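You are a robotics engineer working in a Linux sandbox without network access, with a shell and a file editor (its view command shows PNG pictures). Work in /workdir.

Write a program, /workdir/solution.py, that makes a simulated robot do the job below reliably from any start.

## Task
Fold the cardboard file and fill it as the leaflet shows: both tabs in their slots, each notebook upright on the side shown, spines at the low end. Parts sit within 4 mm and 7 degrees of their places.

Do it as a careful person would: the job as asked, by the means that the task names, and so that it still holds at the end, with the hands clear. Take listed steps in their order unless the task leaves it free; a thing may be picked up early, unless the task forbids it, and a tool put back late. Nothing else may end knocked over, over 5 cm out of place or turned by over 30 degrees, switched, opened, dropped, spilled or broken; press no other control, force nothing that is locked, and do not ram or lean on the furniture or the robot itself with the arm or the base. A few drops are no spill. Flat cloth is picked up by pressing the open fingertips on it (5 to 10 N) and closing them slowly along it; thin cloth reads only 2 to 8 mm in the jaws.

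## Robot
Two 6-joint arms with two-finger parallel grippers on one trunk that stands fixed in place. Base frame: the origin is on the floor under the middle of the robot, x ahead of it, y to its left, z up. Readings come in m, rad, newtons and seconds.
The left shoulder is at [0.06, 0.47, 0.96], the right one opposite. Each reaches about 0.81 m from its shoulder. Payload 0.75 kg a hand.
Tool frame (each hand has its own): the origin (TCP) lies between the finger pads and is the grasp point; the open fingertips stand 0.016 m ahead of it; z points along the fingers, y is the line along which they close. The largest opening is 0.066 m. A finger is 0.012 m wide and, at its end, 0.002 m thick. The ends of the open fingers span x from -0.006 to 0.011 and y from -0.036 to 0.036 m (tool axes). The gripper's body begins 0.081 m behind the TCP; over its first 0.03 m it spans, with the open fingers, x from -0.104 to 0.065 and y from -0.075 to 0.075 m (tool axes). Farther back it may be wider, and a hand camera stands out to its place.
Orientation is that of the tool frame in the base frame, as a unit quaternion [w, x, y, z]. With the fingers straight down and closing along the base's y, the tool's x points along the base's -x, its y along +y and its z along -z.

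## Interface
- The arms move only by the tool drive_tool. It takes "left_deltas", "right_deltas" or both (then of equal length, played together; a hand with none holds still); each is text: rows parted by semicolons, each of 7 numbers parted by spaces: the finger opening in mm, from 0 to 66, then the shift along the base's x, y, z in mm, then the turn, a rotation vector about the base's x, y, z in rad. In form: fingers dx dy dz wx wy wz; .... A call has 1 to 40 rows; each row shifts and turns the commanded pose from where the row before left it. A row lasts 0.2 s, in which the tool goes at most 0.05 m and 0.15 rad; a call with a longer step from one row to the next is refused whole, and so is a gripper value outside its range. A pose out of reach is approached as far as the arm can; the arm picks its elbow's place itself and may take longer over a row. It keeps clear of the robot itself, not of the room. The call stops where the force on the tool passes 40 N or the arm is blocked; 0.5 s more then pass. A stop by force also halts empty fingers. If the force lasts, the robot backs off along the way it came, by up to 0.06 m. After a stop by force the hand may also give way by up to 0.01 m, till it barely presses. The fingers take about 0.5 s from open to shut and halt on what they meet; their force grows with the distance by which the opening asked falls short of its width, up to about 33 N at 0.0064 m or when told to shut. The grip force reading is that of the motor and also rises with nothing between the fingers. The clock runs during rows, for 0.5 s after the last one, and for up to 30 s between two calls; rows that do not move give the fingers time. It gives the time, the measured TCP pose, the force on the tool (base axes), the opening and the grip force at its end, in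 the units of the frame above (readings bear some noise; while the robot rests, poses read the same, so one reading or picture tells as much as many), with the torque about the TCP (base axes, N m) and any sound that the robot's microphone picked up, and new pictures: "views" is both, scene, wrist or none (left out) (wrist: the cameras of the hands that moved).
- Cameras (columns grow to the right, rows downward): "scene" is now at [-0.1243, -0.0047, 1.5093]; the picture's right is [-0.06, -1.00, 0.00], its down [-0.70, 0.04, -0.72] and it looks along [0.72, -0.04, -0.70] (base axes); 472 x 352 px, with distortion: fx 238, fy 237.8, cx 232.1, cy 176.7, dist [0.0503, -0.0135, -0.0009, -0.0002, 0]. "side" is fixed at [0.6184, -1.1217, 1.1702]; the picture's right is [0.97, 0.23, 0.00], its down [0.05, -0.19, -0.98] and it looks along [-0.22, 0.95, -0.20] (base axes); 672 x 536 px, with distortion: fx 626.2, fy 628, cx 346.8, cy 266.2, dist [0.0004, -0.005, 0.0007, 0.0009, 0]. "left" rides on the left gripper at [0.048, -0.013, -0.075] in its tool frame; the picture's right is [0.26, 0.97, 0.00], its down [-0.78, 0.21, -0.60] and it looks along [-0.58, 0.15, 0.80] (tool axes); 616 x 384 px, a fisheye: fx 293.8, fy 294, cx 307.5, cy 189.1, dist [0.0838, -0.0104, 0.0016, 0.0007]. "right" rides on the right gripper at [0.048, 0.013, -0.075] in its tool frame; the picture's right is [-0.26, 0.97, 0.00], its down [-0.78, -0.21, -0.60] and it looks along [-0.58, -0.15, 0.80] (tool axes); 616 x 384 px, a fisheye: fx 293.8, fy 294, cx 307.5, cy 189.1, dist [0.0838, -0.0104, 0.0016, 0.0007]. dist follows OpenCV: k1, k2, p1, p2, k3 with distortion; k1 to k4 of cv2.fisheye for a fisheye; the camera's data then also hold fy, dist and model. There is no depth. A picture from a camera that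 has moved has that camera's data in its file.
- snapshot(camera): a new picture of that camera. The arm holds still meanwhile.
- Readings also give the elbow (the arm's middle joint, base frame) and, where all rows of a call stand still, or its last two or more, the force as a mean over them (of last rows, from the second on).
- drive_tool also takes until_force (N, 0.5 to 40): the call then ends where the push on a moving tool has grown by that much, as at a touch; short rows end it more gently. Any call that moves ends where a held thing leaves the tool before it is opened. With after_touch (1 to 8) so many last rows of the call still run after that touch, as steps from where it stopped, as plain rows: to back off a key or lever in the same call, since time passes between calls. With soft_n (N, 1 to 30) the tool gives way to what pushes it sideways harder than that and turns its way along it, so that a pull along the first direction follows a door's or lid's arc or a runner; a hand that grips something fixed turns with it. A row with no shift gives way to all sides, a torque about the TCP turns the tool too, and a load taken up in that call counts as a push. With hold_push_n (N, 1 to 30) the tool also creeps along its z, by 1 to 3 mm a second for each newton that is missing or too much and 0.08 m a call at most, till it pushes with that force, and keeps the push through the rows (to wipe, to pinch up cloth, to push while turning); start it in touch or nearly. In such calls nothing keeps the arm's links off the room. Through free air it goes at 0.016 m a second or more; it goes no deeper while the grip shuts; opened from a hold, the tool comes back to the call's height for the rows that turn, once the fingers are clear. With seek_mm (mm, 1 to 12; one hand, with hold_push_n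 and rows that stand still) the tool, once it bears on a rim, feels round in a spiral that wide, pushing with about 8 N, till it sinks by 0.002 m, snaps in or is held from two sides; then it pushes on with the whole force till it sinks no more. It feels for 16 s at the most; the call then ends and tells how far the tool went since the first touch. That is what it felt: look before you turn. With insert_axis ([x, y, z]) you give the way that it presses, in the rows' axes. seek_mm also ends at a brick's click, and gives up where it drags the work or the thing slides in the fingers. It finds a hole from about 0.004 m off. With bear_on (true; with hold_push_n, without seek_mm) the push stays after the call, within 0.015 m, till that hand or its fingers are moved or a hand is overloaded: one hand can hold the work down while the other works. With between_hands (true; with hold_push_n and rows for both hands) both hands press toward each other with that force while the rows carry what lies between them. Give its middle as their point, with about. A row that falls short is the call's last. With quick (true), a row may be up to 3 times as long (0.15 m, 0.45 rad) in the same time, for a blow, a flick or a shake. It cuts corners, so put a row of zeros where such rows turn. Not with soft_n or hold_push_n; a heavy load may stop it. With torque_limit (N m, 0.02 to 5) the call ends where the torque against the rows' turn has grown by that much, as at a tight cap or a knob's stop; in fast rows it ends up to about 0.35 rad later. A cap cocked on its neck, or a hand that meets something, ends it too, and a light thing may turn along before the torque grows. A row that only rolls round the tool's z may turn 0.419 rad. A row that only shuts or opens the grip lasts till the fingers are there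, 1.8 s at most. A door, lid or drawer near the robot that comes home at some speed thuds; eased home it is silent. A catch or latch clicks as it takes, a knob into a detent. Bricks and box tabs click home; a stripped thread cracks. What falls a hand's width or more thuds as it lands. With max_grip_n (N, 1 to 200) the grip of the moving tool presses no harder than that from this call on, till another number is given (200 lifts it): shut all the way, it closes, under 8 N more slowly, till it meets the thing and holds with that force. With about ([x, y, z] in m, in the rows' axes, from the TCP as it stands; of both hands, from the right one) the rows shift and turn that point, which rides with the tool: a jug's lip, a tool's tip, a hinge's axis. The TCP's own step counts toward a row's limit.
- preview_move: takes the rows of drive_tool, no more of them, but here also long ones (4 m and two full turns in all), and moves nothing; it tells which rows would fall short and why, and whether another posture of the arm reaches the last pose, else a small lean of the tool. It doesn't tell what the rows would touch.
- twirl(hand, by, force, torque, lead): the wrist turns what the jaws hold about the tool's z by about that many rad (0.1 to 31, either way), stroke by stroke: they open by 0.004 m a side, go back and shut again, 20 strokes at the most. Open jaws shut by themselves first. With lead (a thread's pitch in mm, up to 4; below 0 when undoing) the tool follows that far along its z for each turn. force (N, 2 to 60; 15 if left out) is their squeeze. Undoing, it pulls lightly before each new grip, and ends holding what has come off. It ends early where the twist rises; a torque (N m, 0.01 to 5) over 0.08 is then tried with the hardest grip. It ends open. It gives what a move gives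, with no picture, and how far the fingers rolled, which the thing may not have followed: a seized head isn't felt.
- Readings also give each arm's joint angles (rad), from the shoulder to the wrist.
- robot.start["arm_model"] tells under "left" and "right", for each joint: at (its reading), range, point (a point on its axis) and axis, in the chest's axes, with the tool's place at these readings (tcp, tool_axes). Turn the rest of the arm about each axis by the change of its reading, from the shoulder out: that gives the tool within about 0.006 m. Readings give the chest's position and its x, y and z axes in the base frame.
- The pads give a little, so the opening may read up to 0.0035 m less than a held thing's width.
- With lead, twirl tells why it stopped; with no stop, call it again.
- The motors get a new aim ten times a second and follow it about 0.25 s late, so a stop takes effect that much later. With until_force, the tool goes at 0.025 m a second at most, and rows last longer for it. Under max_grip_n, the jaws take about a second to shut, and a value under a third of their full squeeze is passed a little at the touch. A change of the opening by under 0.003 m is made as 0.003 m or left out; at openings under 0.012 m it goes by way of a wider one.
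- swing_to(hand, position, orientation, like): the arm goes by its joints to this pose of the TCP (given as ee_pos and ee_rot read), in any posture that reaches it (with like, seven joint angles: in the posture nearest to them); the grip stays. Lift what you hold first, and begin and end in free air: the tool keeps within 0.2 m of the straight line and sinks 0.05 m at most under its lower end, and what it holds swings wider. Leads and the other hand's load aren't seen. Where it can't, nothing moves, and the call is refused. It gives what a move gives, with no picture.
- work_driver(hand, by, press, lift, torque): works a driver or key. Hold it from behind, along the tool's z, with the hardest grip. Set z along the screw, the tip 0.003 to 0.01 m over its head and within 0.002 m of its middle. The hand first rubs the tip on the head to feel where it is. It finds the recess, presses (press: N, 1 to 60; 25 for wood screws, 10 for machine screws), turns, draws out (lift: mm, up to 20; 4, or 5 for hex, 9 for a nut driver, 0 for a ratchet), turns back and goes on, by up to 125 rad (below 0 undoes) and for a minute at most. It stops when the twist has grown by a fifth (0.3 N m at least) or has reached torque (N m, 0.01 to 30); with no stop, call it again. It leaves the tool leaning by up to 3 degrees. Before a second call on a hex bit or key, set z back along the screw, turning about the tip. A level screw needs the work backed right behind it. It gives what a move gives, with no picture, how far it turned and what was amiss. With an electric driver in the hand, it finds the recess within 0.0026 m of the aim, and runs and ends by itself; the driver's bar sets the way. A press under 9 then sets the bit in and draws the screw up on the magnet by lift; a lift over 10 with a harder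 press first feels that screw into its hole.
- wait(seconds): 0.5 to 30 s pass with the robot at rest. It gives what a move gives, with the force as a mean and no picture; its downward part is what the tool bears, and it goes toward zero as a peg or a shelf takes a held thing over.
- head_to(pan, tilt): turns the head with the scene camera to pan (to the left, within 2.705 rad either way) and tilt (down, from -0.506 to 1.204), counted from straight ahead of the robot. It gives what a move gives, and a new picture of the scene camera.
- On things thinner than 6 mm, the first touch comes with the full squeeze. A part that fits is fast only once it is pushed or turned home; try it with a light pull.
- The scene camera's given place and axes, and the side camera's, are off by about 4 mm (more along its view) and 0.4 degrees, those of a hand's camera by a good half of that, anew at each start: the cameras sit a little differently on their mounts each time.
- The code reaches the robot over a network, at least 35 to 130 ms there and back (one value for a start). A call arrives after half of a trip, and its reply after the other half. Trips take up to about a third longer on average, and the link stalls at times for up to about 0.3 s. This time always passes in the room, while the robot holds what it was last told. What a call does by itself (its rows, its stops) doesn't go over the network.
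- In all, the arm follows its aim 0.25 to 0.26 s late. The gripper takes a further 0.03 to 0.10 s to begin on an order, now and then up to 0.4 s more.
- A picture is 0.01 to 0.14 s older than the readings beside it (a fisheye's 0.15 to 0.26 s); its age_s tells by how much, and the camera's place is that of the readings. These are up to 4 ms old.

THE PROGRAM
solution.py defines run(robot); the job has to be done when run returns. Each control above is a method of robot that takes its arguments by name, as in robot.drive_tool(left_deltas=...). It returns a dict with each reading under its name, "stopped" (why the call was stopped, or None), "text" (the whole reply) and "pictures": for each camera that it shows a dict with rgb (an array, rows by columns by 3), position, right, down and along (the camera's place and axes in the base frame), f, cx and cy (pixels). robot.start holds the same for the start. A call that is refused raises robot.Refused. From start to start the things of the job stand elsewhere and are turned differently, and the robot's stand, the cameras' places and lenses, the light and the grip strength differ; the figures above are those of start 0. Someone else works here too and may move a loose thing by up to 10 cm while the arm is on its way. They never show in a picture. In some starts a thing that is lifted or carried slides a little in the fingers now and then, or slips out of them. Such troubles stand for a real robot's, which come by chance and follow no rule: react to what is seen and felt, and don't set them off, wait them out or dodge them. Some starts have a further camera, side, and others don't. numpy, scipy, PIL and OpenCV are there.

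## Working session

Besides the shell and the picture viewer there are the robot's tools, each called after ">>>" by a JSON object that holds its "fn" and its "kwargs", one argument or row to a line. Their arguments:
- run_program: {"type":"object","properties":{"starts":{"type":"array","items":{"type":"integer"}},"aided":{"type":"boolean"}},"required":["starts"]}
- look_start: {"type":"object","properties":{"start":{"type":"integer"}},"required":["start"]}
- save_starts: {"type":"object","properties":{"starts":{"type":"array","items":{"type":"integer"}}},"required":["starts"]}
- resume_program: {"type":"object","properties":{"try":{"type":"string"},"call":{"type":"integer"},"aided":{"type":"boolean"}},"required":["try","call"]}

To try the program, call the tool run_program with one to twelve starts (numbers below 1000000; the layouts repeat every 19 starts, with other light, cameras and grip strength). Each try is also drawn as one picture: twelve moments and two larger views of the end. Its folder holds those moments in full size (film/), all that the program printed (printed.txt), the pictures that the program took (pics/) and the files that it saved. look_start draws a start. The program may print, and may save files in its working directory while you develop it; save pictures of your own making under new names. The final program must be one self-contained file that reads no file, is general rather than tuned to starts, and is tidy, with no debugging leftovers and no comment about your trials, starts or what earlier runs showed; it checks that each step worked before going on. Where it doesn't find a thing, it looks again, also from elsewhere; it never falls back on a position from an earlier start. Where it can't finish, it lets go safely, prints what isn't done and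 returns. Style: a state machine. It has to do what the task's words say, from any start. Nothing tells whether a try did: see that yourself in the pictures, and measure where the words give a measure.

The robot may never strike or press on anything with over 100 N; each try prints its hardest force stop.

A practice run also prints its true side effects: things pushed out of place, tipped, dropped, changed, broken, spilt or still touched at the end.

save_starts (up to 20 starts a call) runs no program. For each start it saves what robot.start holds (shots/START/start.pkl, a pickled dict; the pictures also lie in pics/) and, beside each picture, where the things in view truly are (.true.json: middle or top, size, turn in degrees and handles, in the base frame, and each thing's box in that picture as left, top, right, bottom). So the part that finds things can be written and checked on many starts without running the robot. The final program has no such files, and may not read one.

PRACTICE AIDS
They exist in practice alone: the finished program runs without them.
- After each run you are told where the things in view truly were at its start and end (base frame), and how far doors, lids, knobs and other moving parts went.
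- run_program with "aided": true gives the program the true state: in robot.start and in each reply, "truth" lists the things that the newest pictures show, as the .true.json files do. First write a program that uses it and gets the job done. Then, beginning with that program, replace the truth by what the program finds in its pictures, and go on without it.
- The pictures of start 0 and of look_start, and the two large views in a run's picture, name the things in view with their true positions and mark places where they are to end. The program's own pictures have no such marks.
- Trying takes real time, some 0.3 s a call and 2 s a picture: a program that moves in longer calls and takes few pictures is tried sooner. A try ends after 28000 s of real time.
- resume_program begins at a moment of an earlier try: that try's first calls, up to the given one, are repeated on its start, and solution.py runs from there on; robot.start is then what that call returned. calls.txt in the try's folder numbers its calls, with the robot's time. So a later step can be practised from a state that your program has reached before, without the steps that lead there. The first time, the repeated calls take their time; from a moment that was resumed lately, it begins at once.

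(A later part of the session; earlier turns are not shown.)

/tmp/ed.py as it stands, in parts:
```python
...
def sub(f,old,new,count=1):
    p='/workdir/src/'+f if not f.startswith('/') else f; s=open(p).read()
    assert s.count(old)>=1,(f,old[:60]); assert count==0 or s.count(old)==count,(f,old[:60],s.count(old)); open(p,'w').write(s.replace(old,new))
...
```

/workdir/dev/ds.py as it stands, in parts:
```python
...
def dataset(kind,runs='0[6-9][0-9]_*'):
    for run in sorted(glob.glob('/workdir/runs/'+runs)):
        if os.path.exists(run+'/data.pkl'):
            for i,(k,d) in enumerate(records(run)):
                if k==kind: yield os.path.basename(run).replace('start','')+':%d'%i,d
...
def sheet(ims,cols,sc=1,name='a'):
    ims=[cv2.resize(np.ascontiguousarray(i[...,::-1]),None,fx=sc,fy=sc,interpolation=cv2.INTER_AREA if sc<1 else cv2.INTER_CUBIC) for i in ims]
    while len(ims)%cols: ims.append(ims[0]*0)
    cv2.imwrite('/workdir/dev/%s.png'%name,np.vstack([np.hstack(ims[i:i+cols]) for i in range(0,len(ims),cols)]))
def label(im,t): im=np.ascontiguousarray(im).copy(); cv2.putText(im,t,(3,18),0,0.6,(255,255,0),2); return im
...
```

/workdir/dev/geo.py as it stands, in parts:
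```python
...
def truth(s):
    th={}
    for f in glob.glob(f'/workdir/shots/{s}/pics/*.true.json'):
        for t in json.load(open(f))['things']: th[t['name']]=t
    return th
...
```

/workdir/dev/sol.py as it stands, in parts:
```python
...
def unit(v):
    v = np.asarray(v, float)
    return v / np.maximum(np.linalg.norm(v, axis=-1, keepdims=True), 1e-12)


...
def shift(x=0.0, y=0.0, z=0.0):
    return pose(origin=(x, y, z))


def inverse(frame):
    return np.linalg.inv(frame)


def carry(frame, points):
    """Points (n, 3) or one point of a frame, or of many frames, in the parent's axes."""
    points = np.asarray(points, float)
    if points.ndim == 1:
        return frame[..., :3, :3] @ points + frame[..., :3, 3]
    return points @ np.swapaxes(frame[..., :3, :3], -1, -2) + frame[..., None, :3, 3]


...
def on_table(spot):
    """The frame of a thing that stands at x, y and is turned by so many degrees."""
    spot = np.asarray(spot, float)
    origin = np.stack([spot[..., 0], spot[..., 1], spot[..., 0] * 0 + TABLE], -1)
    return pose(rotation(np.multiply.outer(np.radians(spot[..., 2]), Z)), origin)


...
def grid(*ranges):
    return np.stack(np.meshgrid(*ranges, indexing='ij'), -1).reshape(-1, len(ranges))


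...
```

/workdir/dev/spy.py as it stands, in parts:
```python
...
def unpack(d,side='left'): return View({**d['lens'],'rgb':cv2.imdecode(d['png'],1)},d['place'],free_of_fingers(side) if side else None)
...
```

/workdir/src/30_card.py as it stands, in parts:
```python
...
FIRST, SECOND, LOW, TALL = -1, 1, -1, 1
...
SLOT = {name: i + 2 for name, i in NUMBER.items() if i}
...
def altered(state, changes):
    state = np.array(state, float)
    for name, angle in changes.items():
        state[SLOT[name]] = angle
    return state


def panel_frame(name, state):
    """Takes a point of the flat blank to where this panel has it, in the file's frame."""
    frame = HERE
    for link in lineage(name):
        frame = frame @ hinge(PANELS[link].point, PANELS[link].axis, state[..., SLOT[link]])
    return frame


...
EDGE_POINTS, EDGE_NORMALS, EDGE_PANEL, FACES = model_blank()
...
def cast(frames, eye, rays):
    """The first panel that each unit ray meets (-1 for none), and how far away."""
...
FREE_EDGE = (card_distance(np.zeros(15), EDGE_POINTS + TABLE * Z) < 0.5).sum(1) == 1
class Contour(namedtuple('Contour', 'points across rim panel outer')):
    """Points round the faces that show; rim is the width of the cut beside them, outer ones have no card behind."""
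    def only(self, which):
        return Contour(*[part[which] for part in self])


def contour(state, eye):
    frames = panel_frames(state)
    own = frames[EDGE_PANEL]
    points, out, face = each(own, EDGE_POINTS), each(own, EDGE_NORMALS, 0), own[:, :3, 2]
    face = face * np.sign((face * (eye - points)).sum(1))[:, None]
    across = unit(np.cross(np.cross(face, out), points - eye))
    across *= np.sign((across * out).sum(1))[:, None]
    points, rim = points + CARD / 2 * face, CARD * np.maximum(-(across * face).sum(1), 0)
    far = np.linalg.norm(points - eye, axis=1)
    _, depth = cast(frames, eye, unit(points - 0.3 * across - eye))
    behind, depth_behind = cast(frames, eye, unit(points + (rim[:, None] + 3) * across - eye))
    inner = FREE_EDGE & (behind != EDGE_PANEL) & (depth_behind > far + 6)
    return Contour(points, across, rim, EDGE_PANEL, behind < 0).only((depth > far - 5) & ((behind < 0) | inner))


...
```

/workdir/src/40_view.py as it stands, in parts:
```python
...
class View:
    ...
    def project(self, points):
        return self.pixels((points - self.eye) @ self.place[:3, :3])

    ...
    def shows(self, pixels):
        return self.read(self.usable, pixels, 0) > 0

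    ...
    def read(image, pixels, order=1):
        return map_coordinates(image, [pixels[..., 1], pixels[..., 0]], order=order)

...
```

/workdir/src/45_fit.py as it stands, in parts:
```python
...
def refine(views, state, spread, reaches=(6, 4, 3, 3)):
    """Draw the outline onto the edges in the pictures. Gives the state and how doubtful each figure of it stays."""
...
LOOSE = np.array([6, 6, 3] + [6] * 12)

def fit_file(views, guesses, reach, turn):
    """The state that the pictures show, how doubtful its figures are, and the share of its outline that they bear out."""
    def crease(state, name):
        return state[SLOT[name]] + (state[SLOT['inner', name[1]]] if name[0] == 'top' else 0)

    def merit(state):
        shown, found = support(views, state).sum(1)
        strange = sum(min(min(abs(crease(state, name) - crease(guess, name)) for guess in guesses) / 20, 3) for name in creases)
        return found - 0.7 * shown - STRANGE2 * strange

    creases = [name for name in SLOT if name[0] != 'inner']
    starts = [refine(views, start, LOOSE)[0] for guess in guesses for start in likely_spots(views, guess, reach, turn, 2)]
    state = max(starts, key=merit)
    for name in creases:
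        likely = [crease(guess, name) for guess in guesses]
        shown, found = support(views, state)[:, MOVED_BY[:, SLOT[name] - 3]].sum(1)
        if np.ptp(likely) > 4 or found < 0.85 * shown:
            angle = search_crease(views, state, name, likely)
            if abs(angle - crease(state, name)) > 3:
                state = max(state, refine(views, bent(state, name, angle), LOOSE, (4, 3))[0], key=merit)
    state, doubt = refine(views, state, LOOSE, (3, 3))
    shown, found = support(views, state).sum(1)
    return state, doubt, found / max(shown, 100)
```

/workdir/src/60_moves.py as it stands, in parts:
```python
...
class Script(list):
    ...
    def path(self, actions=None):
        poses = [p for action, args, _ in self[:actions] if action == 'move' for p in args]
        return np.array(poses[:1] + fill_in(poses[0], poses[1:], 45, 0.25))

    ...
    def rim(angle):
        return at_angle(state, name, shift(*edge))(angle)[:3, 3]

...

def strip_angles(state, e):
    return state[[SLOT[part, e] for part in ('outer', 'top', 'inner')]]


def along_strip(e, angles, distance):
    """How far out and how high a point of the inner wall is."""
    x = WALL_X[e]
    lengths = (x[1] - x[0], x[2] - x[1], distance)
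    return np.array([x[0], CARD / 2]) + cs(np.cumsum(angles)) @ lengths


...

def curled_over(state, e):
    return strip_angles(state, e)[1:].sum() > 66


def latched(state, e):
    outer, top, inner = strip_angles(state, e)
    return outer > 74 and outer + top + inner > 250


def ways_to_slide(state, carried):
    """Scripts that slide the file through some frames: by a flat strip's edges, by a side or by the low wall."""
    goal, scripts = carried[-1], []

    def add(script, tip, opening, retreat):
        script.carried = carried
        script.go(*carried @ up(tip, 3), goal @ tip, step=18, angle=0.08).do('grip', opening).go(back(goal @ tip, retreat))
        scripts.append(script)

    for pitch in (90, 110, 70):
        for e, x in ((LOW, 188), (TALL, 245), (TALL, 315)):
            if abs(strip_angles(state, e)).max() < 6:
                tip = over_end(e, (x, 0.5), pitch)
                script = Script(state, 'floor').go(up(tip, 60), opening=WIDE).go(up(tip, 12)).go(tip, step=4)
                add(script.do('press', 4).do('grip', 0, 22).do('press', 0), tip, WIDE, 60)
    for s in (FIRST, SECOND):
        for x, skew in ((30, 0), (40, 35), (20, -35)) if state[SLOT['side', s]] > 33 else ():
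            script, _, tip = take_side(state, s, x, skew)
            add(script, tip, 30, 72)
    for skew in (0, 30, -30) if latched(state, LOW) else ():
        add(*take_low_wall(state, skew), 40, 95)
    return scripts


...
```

View /workdir/dev/a.png

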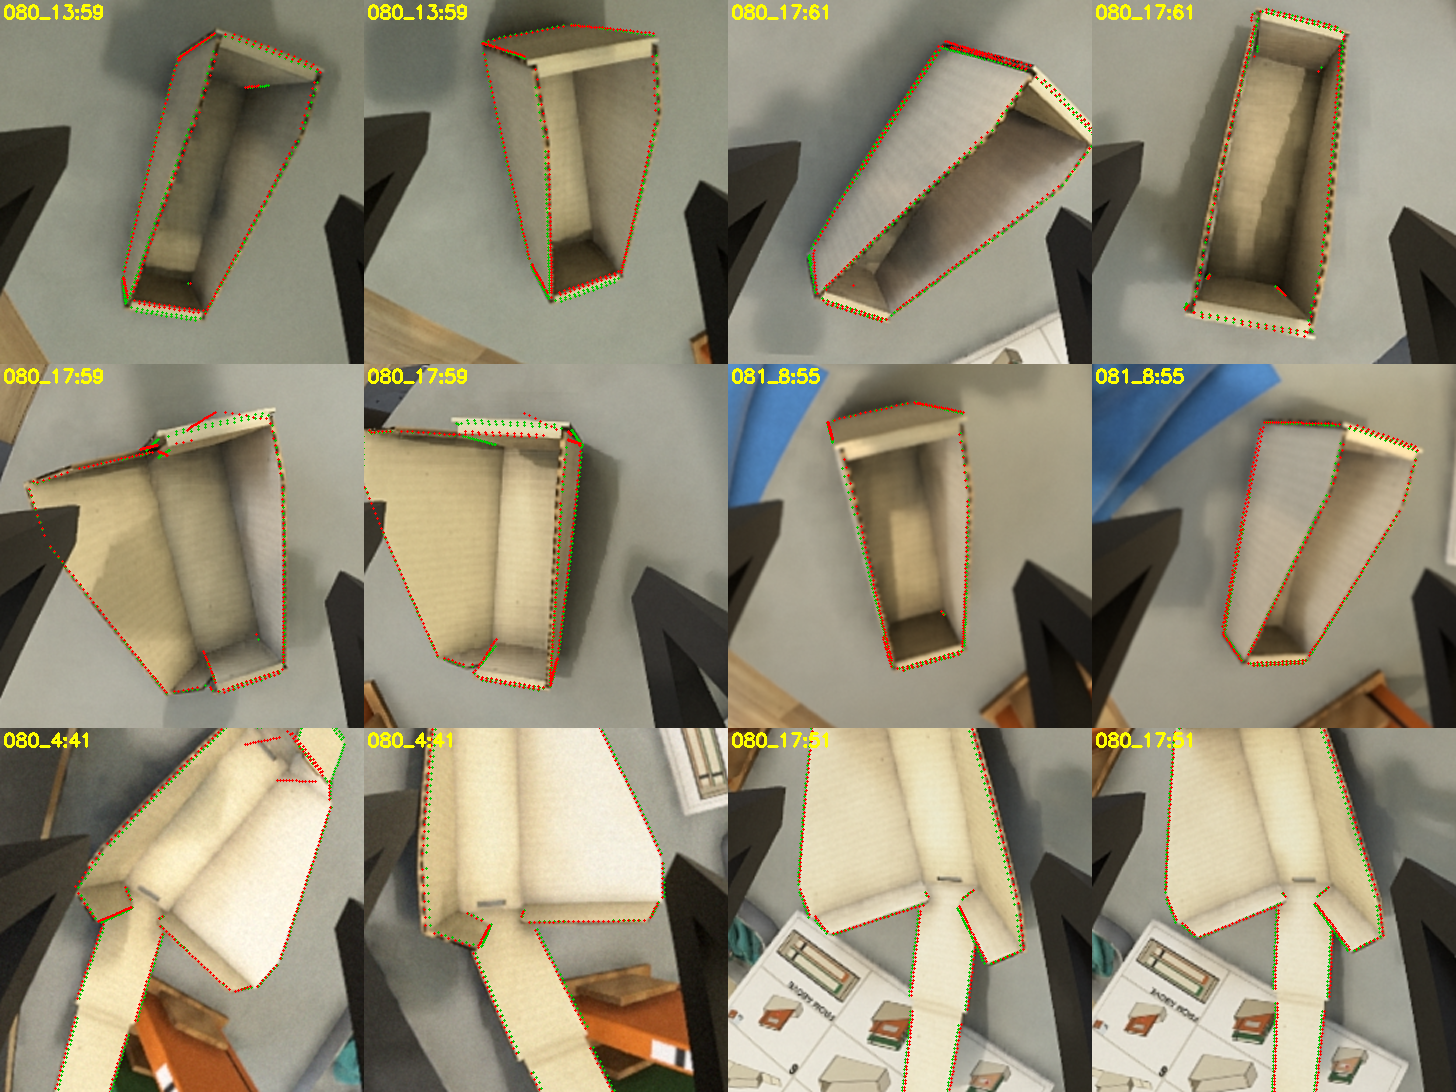

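```bash
cd /workdir; cat > dev/e.py <<'E'
import sys; sys.path.insert(0,'/workdir/dev')
from ed import *
f='30_card.py'
sub(f,"""    behind, depth_behind = cast(frames, eye, unit(points + (rim[:, None] + 3) * across - eye))
    inner = FREE_EDGE & (behind != EDGE_PANEL) & (depth_behind > far + 6)
    return Contour(points, across, rim, EDGE_PANEL, behind < 0).only((depth > far - 5) & ((behind < 0) | inner))""",
"""    behind, depth_behind = cast(frames, eye, unit(points + (rim + np.where(FREE_EDGE, 3, 1))[:, None] * across - eye))
    inner = FREE_EDGE & (behind != EDGE_PANEL) & (depth_behind > far + 6)
    edge = Contour(points + (rim * ~FREE_EDGE)[:, None] * across, across, rim * FREE_EDGE, EDGE_PANEL, behind < 0)
    return edge.only((depth > far - 5) & (edge.outer | inner))""")
f='45_fit.py'
sub(f,"""    state, doubt = refine(views, state, LOOSE, (3, 3))
""","""    state, doubt = refine(views, *locked(state), (4, 3, 2))
""")
sub(f,"""def fit_file(""",'''def locked(state):
    """The state as latched walls allow it, and how free each of its figures is."""
    spread, squared = LOOSE.copy(), max(state[SLOT['side', s]] for s in (FIRST, SECOND)) > 80
    for e in (LOW, TALL):
        if latched(state, e):
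            outer, ears = 90 if squared else 86, [('ear', s, e) for s in (FIRST, SECOND)]
            angles = {('outer', e): outer, ('top', e): 89, ('inner', e): 90, **dict.fromkeys(ears, outer - 0.5)}
            state, spread = altered(state, angles), altered(spread, dict.fromkeys(angles, 0.2 if squared else 1))
    return state, spread


def fit_file(''')
s=open('/workdir/src/60_moves.py').read()
i=s.index('def strip_angles'); j=s.index('def along_strip'); a=s[i:j]; s=s[:i]+s[j:]
i=s.index('def curled_over'); j=s.index('def ways_to_slide'); b=s[i:j]; s=s[:i]+s[j:]
open('/workdir/src/60_moves.py','w').write(s)
sub('30_card.py','def panel_frame(',a+b+'def panel_frame(')
E
python3 dev/e.py && python3 dev/build.py && (OMP_NUM_THREADS=1 python3 dev/tf.py '08[01]_*' 1 > /tmp/tf.txt 2>&1 &) ; cat > dev/t1.py <<'E'
from ds import *
S={}
for t,d in dataset('scene'): S.setdefault(t.split(':')[0].split('_')[1],[]).append((t,d))
ims=[]
for k in ('8','2','3','17'):
    for t,d in S[k][-3:]: ims.append(label(unpack(d['view'],None).rgb,t))
sheet([ims[i+j] for i in range(0,12,3) for j in (1,0,2)],3)
E
python3 dev/t1.py
```

```text
(no output)
```

View /workdir/dev/a.png

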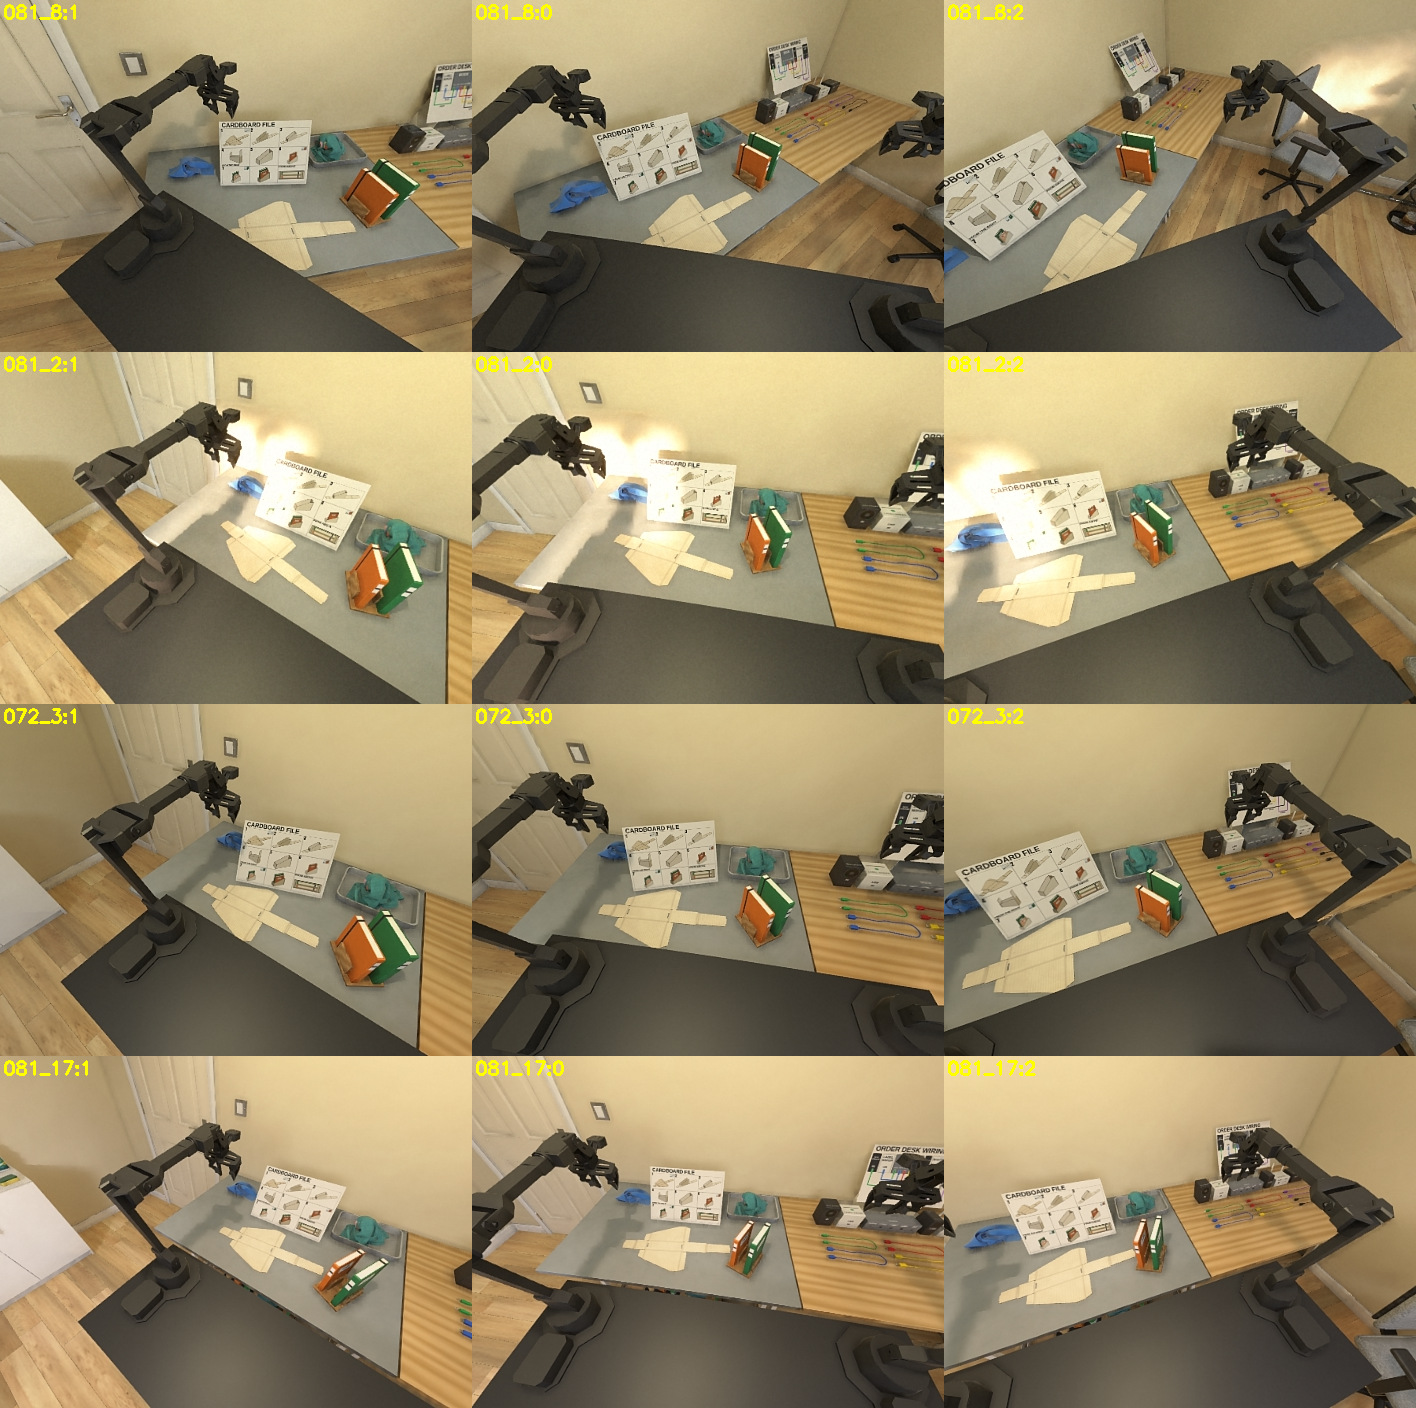

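```bash
cd /workdir; cat /tmp/tf.txt; cat > dev/t1.py <<'E'
from ds import *
ims=[]
B=list(dataset('books'))
def chroma(rgb):
    l=np.log(gaussian_filter(rgb.astype(np.float32),(0.6,0.6,0))+10); return l[...,0]-l[...,1],l[...,1]-l[...,2]
for t,d in B[::2][:6]:
    v=unpack(d['views'][0],'right'); rg,gb=chroma(v.rgb); ims+=[label(v.rgb,t)]
sheet(ims,3,0.75)
def stats(v,truth,tag):
    rg,gb=chroma(v.rgb); out=tag
    px=v.project(np.insert(np.array([430,150])+grid(*[np.arange(-200,201,10)]*2),2,TABLE,1)); px=px[v.shows(px)]; w=v.read(gb,px); m=w<np.percentile(w,60); r0,g0=np.median(v.read(rg,px)[m]),np.median(w[m]); out+=' table %.2f %.2f'%(r0,g0)
    for b in BOOKS:
        t=truth.get(b.name+' notebook')
        if not t: continue
        F=on_table((*1000*np.array(t['centre'][:2]),t['yaw']))@shift(z=10); s=np.sign(carry(inverse(F),v.eye)[1])
        px=v.project(carry(F,grid(np.linspace(-60,40,9),[s*b.size[1]/2],b.size[2]-np.array([8,14,20])))); px=px[v.shows(px)]
        if len(px)>5: out+=' %s %.2f %.2f (%d)'%(b.name,np.median(v.read(rg,px)),np.median(v.read(gb,px)),np.median(v.read(v.rgb.max(2),px)))
    for name,p in (('wood',(700,-620,740)),):
        px=v.project(p+grid(*[np.arange(-40,41,10)]*2,[0])); 
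        if v.shows(px).all(): out+=' %s %.2f %.2f'%(name,np.median(v.read(rg,px)),np.median(v.read(gb,px)))
    print(out)
for t,d in B[::2]:
    stats(unpack(d['views'][0],'right'),d['truth'],t)
seen=set()
for t,d in dataset('scene'):
    k=t.split(':')[0].split('_')[1]
    if k not in seen: seen.add(k); stats(unpack(d['view'],None),{x['name']:x for x in d['truth']},t)
E
python3 dev/t1.py 2>&1 | grep -v Warn
```

```text
077_17:50 table -0.00 0.08 orange 0.52 0.81 (145) green -0.58 0.46 (113)
077_2:56 table 0.02 0.13 orange 0.45 0.95 (77) green -0.36 0.51 (109)
077_6:54 table 0.00 0.15 orange 0.27 0.46 (147) green -0.32 0.61 (78) wood 0.18 0.51
080_13:60 table -0.00 0.10 orange 0.56 0.64 (145) green -0.43 0.61 (74)
080_17:64 table -0.00 0.09 orange 0.52 0.80 (142) green -0.57 0.46 (107)
081_8:56 table 0.07 0.15 orange 0.67 0.79 (159) green -0.48 0.58 (65)
069_12:0 table 0.01 0.12 orange 0.31 0.40 (202) green -0.31 0.52 (91) wood 0.22 0.47
069_17:0 table 0.05 0.13 orange 0.37 0.41 (107) green -0.12 0.33 (92) wood 0.23 0.51
070_5:0 table 0.01 0.18 orange 0.60 0.78 (151) green -0.46 0.63 (73) wood 0.20 0.53
070_9:0 table -0.01 0.07 orange 0.59 0.70 (149) green -0.38 0.57 (69) wood 0.22 0.35
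072_3:0 table 0.03 0.15 orange 0.64 0.96 (181) green -0.60 0.58 (95) wood 0.17 0.25
074_13:0 table -0.02 0.09 orange 0.60 0.80 (135) green -0.48 0.58 (66) wood 0.21 0.41
074_6:0 table -0.03 0.10 orange 0.33 0.37 (143) green -0.26 0.28 (119) wood 0.17 0.49
074_8:0 table 0.01 0.12 orange 0.59 0.87 (152) green -0.53 0.58 (76) wood 0.22 0.38
075_2:0 table 0.03 0.18 orange 0.61 0.89 (199) green -0.53 0.63 (103) wood 0.22 0.53
078_4:0 table 0.02 0.08 orange 0.26 0.24 (119) green -0.02 0.09 (135) wood 0.21 0.41
```

View /workdir/dev/a.png

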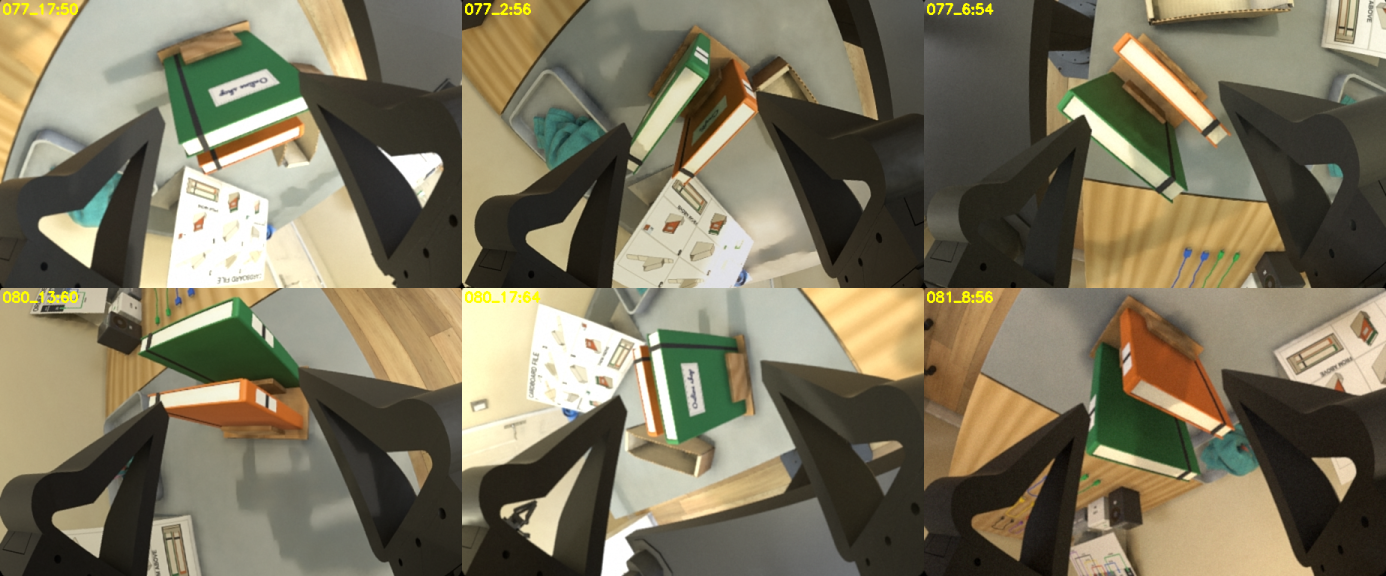

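```bash
cd /workdir; wc -l src/*.py dev/spy.py dev/ds.py dev/tf.py; cat /tmp/tf.txt | tail -30; ps aux | grep python | head
```

```text
  124 src/10_base.py
   66 src/20_kin.py
  178 src/30_card.py
  118 src/40_view.py
  119 src/45_fit.py
  105 src/50_room.py
  170 src/55_arm.py
  117 src/57_cal.py
  397 src/60_moves.py
   40 src/65_books.py
  103 src/70_plan.py
  204 src/80_job.py
  135 dev/spy.py
   27 dev/ds.py
   26 dev/tf.py
 1929 total
agent    12895  0.0  0.0   4320  2648 ?        S    00:58   0:00 grep python
```

```bash
cd /workdir; cat src/10_base.py src/20_kin.py src/30_card.py
```

```text
"""Fold the cardboard file and stand both notebooks in it, as the leaflet shows.

Lengths are in mm, joint angles in rad, the angles of the card in degrees.
"""
import re
from collections import Counter, namedtuple
from copy import copy
from functools import partial

import cv2
import numpy as np
from scipy.ndimage import gaussian_filter, map_coordinates
from scipy.spatial.transform import Rotation

TABLE = 740.0
X, Y, Z = np.eye(3)
HERE = np.eye(4)


class Trouble(Exception):
    """A step could not be done or did not work."""


# ---------------------------------------------------------------- geometry

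def unit(v):
    v = np.asarray(v, float)
    return v / np.maximum(np.linalg.norm(v, axis=-1, keepdims=True), 1e-12)


def cs(degrees):
    return np.array([np.cos(np.radians(degrees)), np.sin(np.radians(degrees))])


def rotation(vector):
    vector = np.asarray(vector, float)
    return Rotation.from_rotvec(vector.reshape(-1, 3)).as_matrix().reshape(*vector.shape, 3)


def turn_between(a, b):
    return Rotation.from_matrix(b[:3, :3] @ a[:3, :3].T).as_rotvec()


def pose(axes=np.eye(3), origin=(0, 0, 0)):
    axes, origin = np.asarray(axes, float), np.asarray(origin, float)
    out = np.zeros(np.broadcast_shapes(axes.shape[:-2], origin.shape[:-1]) + (4, 4))
    out[..., :3, :3], out[..., :3, 3], out[..., 3, 3] = axes, origin, 1
    return out


def shift(x=0.0, y=0.0, z=0.0):
    return pose(origin=(x, y, z))


def inverse(frame):
    return np.linalg.inv(frame)


def carry(frame, points):
    """Points (n, 3) or one point of a frame, or of many frames, in the parent's axes."""
    points = np.asarray(points, float)
    if points.ndim == 1:
        return frame[..., :3, :3] @ points + frame[..., :3, 3]
    return points @ np.swapaxes(frame[..., :3, :3], -1, -2) + frame[..., None, :3, 3]


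def hinge(point, axis, degrees):
    axes = rotation(np.multiply.outer(np.radians(degrees), np.asarray(axis, float)))
    return pose(axes, point - axes @ np.asarray(point, float))


def twist(v):
    return pose(rotation(v[3:]), v[:3])


def untwist(frame):
    return np.r_[frame[:3, 3], turn_between(HERE, frame)]


def on_table(spot):
    """The frame of a thing that stands at x, y and is turned by so many degrees."""
    spot = np.asarray(spot, float)
    origin = np.stack([spot[..., 0], spot[..., 1], spot[..., 0] * 0 + TABLE], -1)
    return pose(rotation(np.multiply.outer(np.radians(spot[..., 2]), Z)), origin)


def spot_of(frame):
    return np.stack([frame[..., 0, 3], frame[..., 1, 3], np.degrees(np.arctan2(frame[..., 1, 0], frame[..., 0, 0]))], -1)


def spot_way(start, goals):
    way = goals - start
    way[..., 2] = (way[..., 2] + 180) % 360 - 180
    return way


def spot_distance(start, goals):
    return np.linalg.norm(spot_way(start, goals) * (1, 1, 2), axis=-1)


def grid(*ranges):
    return np.stack(np.meshgrid(*ranges, indexing='ij'), -1).reshape(-1, len(ranges))


def blend(a, b, t):
    axes = rotation(np.multiply.outer(t, turn_between(a, b))) @ a[:3, :3]
    return pose(axes, a[:3, 3] + np.multiply.outer(t, b[:3, 3] - a[:3, 3]))


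def fill_in(start, goals, step, angle):
    """The poses after start, through the goals, at most a step and an angle apart."""
    path = []
    for goal in goals:
        far = np.linalg.norm(goal[:3, 3] - start[:3, 3]) / step
        n = max(1, int(np.ceil(max(far, np.linalg.norm(turn_between(start, goal)) / angle))))
        path.extend(blend(start, goal, np.arange(1, n + 1) / n))
        start = goal
    return path


def box_distance(points, frame, half):
    out = abs((points - frame[:3, 3]) @ frame[:3, :3]) - half
    return np.linalg.norm(np.maximum(out, 0), axis=-1) + np.minimum(out.max(-1), 0)


# -------------------------------------------------------------- kinematics

SHOULDER = {'left': np.array([60., 470, 960]), 'right': np.array([60., -470, 960])}
SENSE = {'left': np.array([-1., 1, 1, -1, 1, -1]), 'right': np.ones(6)}
LOWEST = np.array([-3.05, -1.815, 0.035, -3.05, -1.83, -3.05])
HIGHEST = np.array([3.05, 1.22, 3.106, 3.05, 2.199, 3.05])
UPPER_ARM, KINK, FOREARM, HAND = np.hypot(300, 60), np.arctan2(60, 300), 300.0, 199.7


def chain(side, joints):
    """The tool's pose, and each joint's axis and a point on it."""
    q = joints * SENSE[side]
    turns = rotation(q[:, None] * [Z, Y, Y, Z, Y, Z])
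    r = [turns[0]]
    for turn in turns[1:]:
        r.append(r[-1] @ turn)
    elbow = SHOULDER[side] + r[1] @ [60, 0, 300]
    wrist = elbow + FOREARM * r[2][:, 2]
    axes = np.array([Z, r[0][:, 1], r[0][:, 1], r[2][:, 2], r[3][:, 1], r[4][:, 2]])
    points = np.array([SHOULDER[side], SHOULDER[side], elbow, wrist, wrist, wrist])
    return pose(r[5], wrist + HAND * r[5][:, 2]), axes * SENSE[side][:, None], points


def forward(side, joints):
    return chain(side, joints)[0]


def jacobian(side, joints):
    tool, axes, points = chain(side, joints)
    return np.cross(axes, tool[:3, 3] - points).T


def weight_torque(side, joints):
    """What the arm's own weight asks of each joint, in N m."""
    tool, axes, points = chain(side, joints)
    masses = ((2, 0.6 * points[2] + 0.4 * points[1], 0.8), (3, (points[3] + points[2]) / 2, 0.75),
              (6, carry(tool, (-15, 0, -130)), 0.9))
    torque = np.zeros(6)
    for n, at, kg in masses:
        torque[:n] += (axes[:n] * np.cross(at - points[:n], -9.81e-3 * kg * Z)).sum(1)
    return torque


def bend(reach, height):
    """Shoulder and elbow angles that put the wrist so far from the shoulder."""
    cosine = (reach ** 2 + height ** 2 - UPPER_ARM ** 2 - FOREARM ** 2) / (2 * UPPER_ARM * FOREARM)
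    elbow = np.arccos(np.clip(cosine, -1, 1))
    lean = np.arctan2(reach, height) - np.arctan2(FOREARM * np.sin(elbow), UPPER_ARM + FOREARM * np.cos(elbow))
    return lean - KINK, elbow + KINK


def solve(side, tools):
    """Joint angles for tool poses, for both postures of the wrist: (2, ..., 6)."""
    axes = tools[..., :3, :3]
    wrist = tools[..., :3, 3] - HAND * axes[..., 2] - SHOULDER[side]
    pan = np.arctan2(wrist[..., 1], wrist[..., 0])
    lean, elbow = bend(np.hypot(wrist[..., 0], wrist[..., 1]), wrist[..., 2])
    c1, s1, c, s = np.cos(pan), np.sin(pan), np.cos(lean + elbow), np.sin(lean + elbow)
    rows = [[c1 * c, s1 * c, -s], [-s1, c1, 0 * s], [c1 * s, s1 * s, c]]
    w = np.stack([np.stack(row, -1) for row in rows], -2) @ axes
    pitch = np.arccos(np.clip(w[..., 2, 2], -1, 1))
    return SENSE[side] * np.stack([np.stack(
        [pan, lean, elbow, np.arctan2(k * w[..., 1, 2], k * w[..., 0, 2]), k * pitch,
         np.arctan2(k * w[..., 2, 1], -k * w[..., 2, 0])], -1) for k in (1, -1)])


# ---------------------------------------------------------------- the file
# Its frame: the origin under the middle of the floor, x to the tall end, y to the second side.
# Its state: x, y and turn on the table, then the angle of each crease.

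FIRST, SECOND, LOW, TALL = -1, 1, -1, 1
CARD = 3.0
Panel = namedtuple('Panel', 'parent point axis outline')
WALL_X = {TALL: (97.2, 218.1, 225.0, 343.8), LOW: (97.2, 155.4, 162.2, 218.3)}
EAR_X, EAR_TIP, SIDE_Y = 94.0, 121.5, 31.5


def band(x0, x1, w0, w1):
    return np.array([(x0, -w0), (x1, -w1), (x1, w1), (x0, w0)])


def side_top(x):
    return min(152.7, 89.3 + (x + EAR_X) * 63.4 / 152.5)


def cut_blank():
    panels = {'floor': Panel(None, None, None, band(-97.2, 97.2, SIDE_Y, SIDE_Y))}
    for s in (FIRST, SECOND):
        outline = [(-EAR_X, SIDE_Y), (-EAR_X, 89.3), (58.5, 152.7), (EAR_X, 152.7), (EAR_X, SIDE_Y)]
        panels['side', s] = Panel('floor', (0, s * SIDE_Y, CARD / 2), s * X, np.array(outline) * (1, s))
        for e, root, tip in ((LOW, 87.5, 75.5), (TALL, 149.5, 138.7)):
            outline = [(EAR_X, 35), (EAR_X, root), (EAR_TIP, tip), (EAR_TIP, 39), (EAR_TIP - 4, 35)]
            panels['ear', s, e] = Panel(('side', s), (e * EAR_X, 0, CARD / 2), -e * Y, np.array(outline) * (e, s))
    for e, x in WALL_X.items():
        parent = 'floor'
        for i, (part, w0, w1) in enumerate((('outer', 33, 33), ('top', 28.7, 28.7), ('inner', 28.8, 25.6))):
            panels[part, e] = Panel(parent, (e * x[i], 0, CARD / 2), -e * Y, band(e * x[i], e * x[i + 1], w0, w1))
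            parent = part, e
    return panels


PANELS = cut_blank()
NUMBER = {name: i for i, name in enumerate(PANELS)}
SLOT = {name: i + 2 for name, i in NUMBER.items() if i}


def lineage(name):
    return [] if name == 'floor' else lineage(PANELS[name].parent) + [name]


def altered(state, changes):
    state = np.array(state, float)
    for name, angle in changes.items():
        state[SLOT[name]] = angle
    return state


def strip_angles(state, e):
    return state[[SLOT[part, e] for part in ('outer', 'top', 'inner')]]


def curled_over(state, e):
    return strip_angles(state, e)[1:].sum() > 66


def latched(state, e):
    outer, top, inner = strip_angles(state, e)
    return outer > 74 and outer + top + inner > 250


def panel_frame(name, state):
    """Takes a point of the flat blank to where this panel has it, in the file's frame."""
    frame = HERE
    for link in lineage(name):
        frame = frame @ hinge(PANELS[link].point, PANELS[link].axis, state[..., SLOT[link]])
    return frame


def panel_frames(state):
    """The frames of all panels in the base frame: (..., panels, 4, 4)."""
    frames = {'floor': on_table(state[..., :3])}
    for name, slot in SLOT.items():
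        panel = PANELS[name]
        frames[name] = frames[panel.parent] @ hinge(panel.point, panel.axis, state[..., slot])
    return np.stack(list(frames.values()), -3)


def edges_of(outline):
    """Start, direction, outward normal and length of each edge of a convex outline."""
    for a, b in zip(outline, np.roll(outline, -1, 0)):
        along = unit(b - a)
        out = np.array([along[1], -along[0]])
        yield a, along, out * np.sign(out @ (a - outline.mean(0))), np.linalg.norm(b - a)


def model_blank(spacing=4.0):
    """Points along all edges with their outward normals and panels, and the faces of each panel."""
    points, normals, owners, faces = [], [], [], []
    for i, panel in enumerate(PANELS.values()):
        planes = [(0, 0, -1, 0), (0, 0, 1, -CARD)]
        for a, along, out, length in edges_of(panel.outline):
            planes.append((*out, 0, -out @ a))
            n = int((length - 3) / spacing)
            for t in (np.arange(n) - (n - 1) / 2) * spacing + length / 2:
                points.append((*(a + t * along), CARD / 2))
                normals.append((*out, 0))
                owners.append(i)
        faces.append((planes + planes[2:])[:7])
    return np.array(points), np.array(normals), np.array(owners), np.array(faces, float)


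EDGE_POINTS, EDGE_NORMALS, EDGE_PANEL, FACES = model_blank()
MOVED_BY = np.array([[link in lineage(name) for link in SLOT] for name in PANELS])
HINGE_POINTS = np.array([PANELS[name].point for name in SLOT])
HINGE_AXES = np.array([PANELS[name].axis for name in SLOT])


def each(frames, points, w=1):
    """Row by row, points (w=1) or directions (w=0) carried by their own frames."""
    return (frames[..., :3, :3] @ points[..., None])[..., 0] + w * frames[..., :3, 3]


def shape_of(state):
    """Points all over the file, in its own frame."""
    return each(panel_frames(np.r_[0, 0, 0, state[3:]])[EDGE_PANEL], EDGE_POINTS)[::7] - TABLE * Z


def card_distance(state, points):
    """How far points of the base frame are from each panel: (..., panels)."""
    planes = FACES @ inverse(panel_frames(state))
    out = np.maximum(np.tensordot(points, planes[..., :3], (-1, -1)) + planes[..., 3], 0)
    return np.hypot(out[..., :2].max(-1), out[..., 2:].max(-1))


def cast(frames, eye, rays):
    """The first panel that each unit ray meets (-1 for none), and how far away."""
    planes = (FACES @ inverse(frames)).reshape(-1, 4)
    slope = (planes[:, :3] @ rays.T).reshape(len(PANELS), 7, -1)
    t = -(planes @ np.append(eye, 1)).reshape(-1, 7, 1) / np.where(slope == 0, 1e-9, slope)
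    enter, leave = np.where(slope < 0, t, 0).max(1), np.where(slope >= 0, t, np.inf).min(1)
    depth = np.where(enter < leave, enter, np.inf)
    return np.where(np.isfinite(depth.min(0)), depth.argmin(0), -1), depth.min(0)


FREE_EDGE = (card_distance(np.zeros(15), EDGE_POINTS + TABLE * Z) < 0.5).sum(1) == 1


class Contour(namedtuple('Contour', 'points across rim panel outer')):
    """Points round the faces that show; rim is the width of the cut beside them, outer ones have no card behind."""

    def only(self, which):
        return Contour(*[part[which] for part in self])


def contour(state, eye):
    frames = panel_frames(state)
    own = frames[EDGE_PANEL]
    points, out, face = each(own, EDGE_POINTS), each(own, EDGE_NORMALS, 0), own[:, :3, 2]
    face = face * np.sign((face * (eye - points)).sum(1))[:, None]
    across = unit(np.cross(np.cross(face, out), points - eye))
    across *= np.sign((across * out).sum(1))[:, None]
    points, rim = points + CARD / 2 * face, CARD * np.maximum(-(across * face).sum(1), 0)
    far = np.linalg.norm(points - eye, axis=1)
    _, depth = cast(frames, eye, unit(points - 0.3 * across - eye))
    behind, depth_behind = cast(frames, eye, unit(points + (rim + np.where(FREE_EDGE, 3, 1))[:, None] * across - eye))
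    inner = FREE_EDGE & (behind != EDGE_PANEL) & (depth_behind > far + 6)
    edge = Contour(points + (rim * ~FREE_EDGE)[:, None] * across, across, rim * FREE_EDGE, EDGE_PANEL, behind < 0)
    return edge.only((depth > far - 5) & (edge.outer | inner))


def state_slopes(state, edge):
    """How far each edge point moves across itself for a unit change of each figure of the state."""
    frames = panel_frames(state)
    pivots = np.vstack([frames[0, :3, 3], each(frames[1:], HINGE_POINTS)])
    axes = np.vstack([Z, each(frames[1:], HINGE_AXES, 0)])
    slopes = np.radians(turning(edge, axes, pivots))
    slopes[:, 1:] *= MOVED_BY[edge.panel]
    return np.hstack([edge.across[:, :2], slopes])


def turning(edge, axes, pivots):
    return (np.cross(axes, edge.points[:, None] - pivots) * edge.across[:, None]).sum(-1)
```

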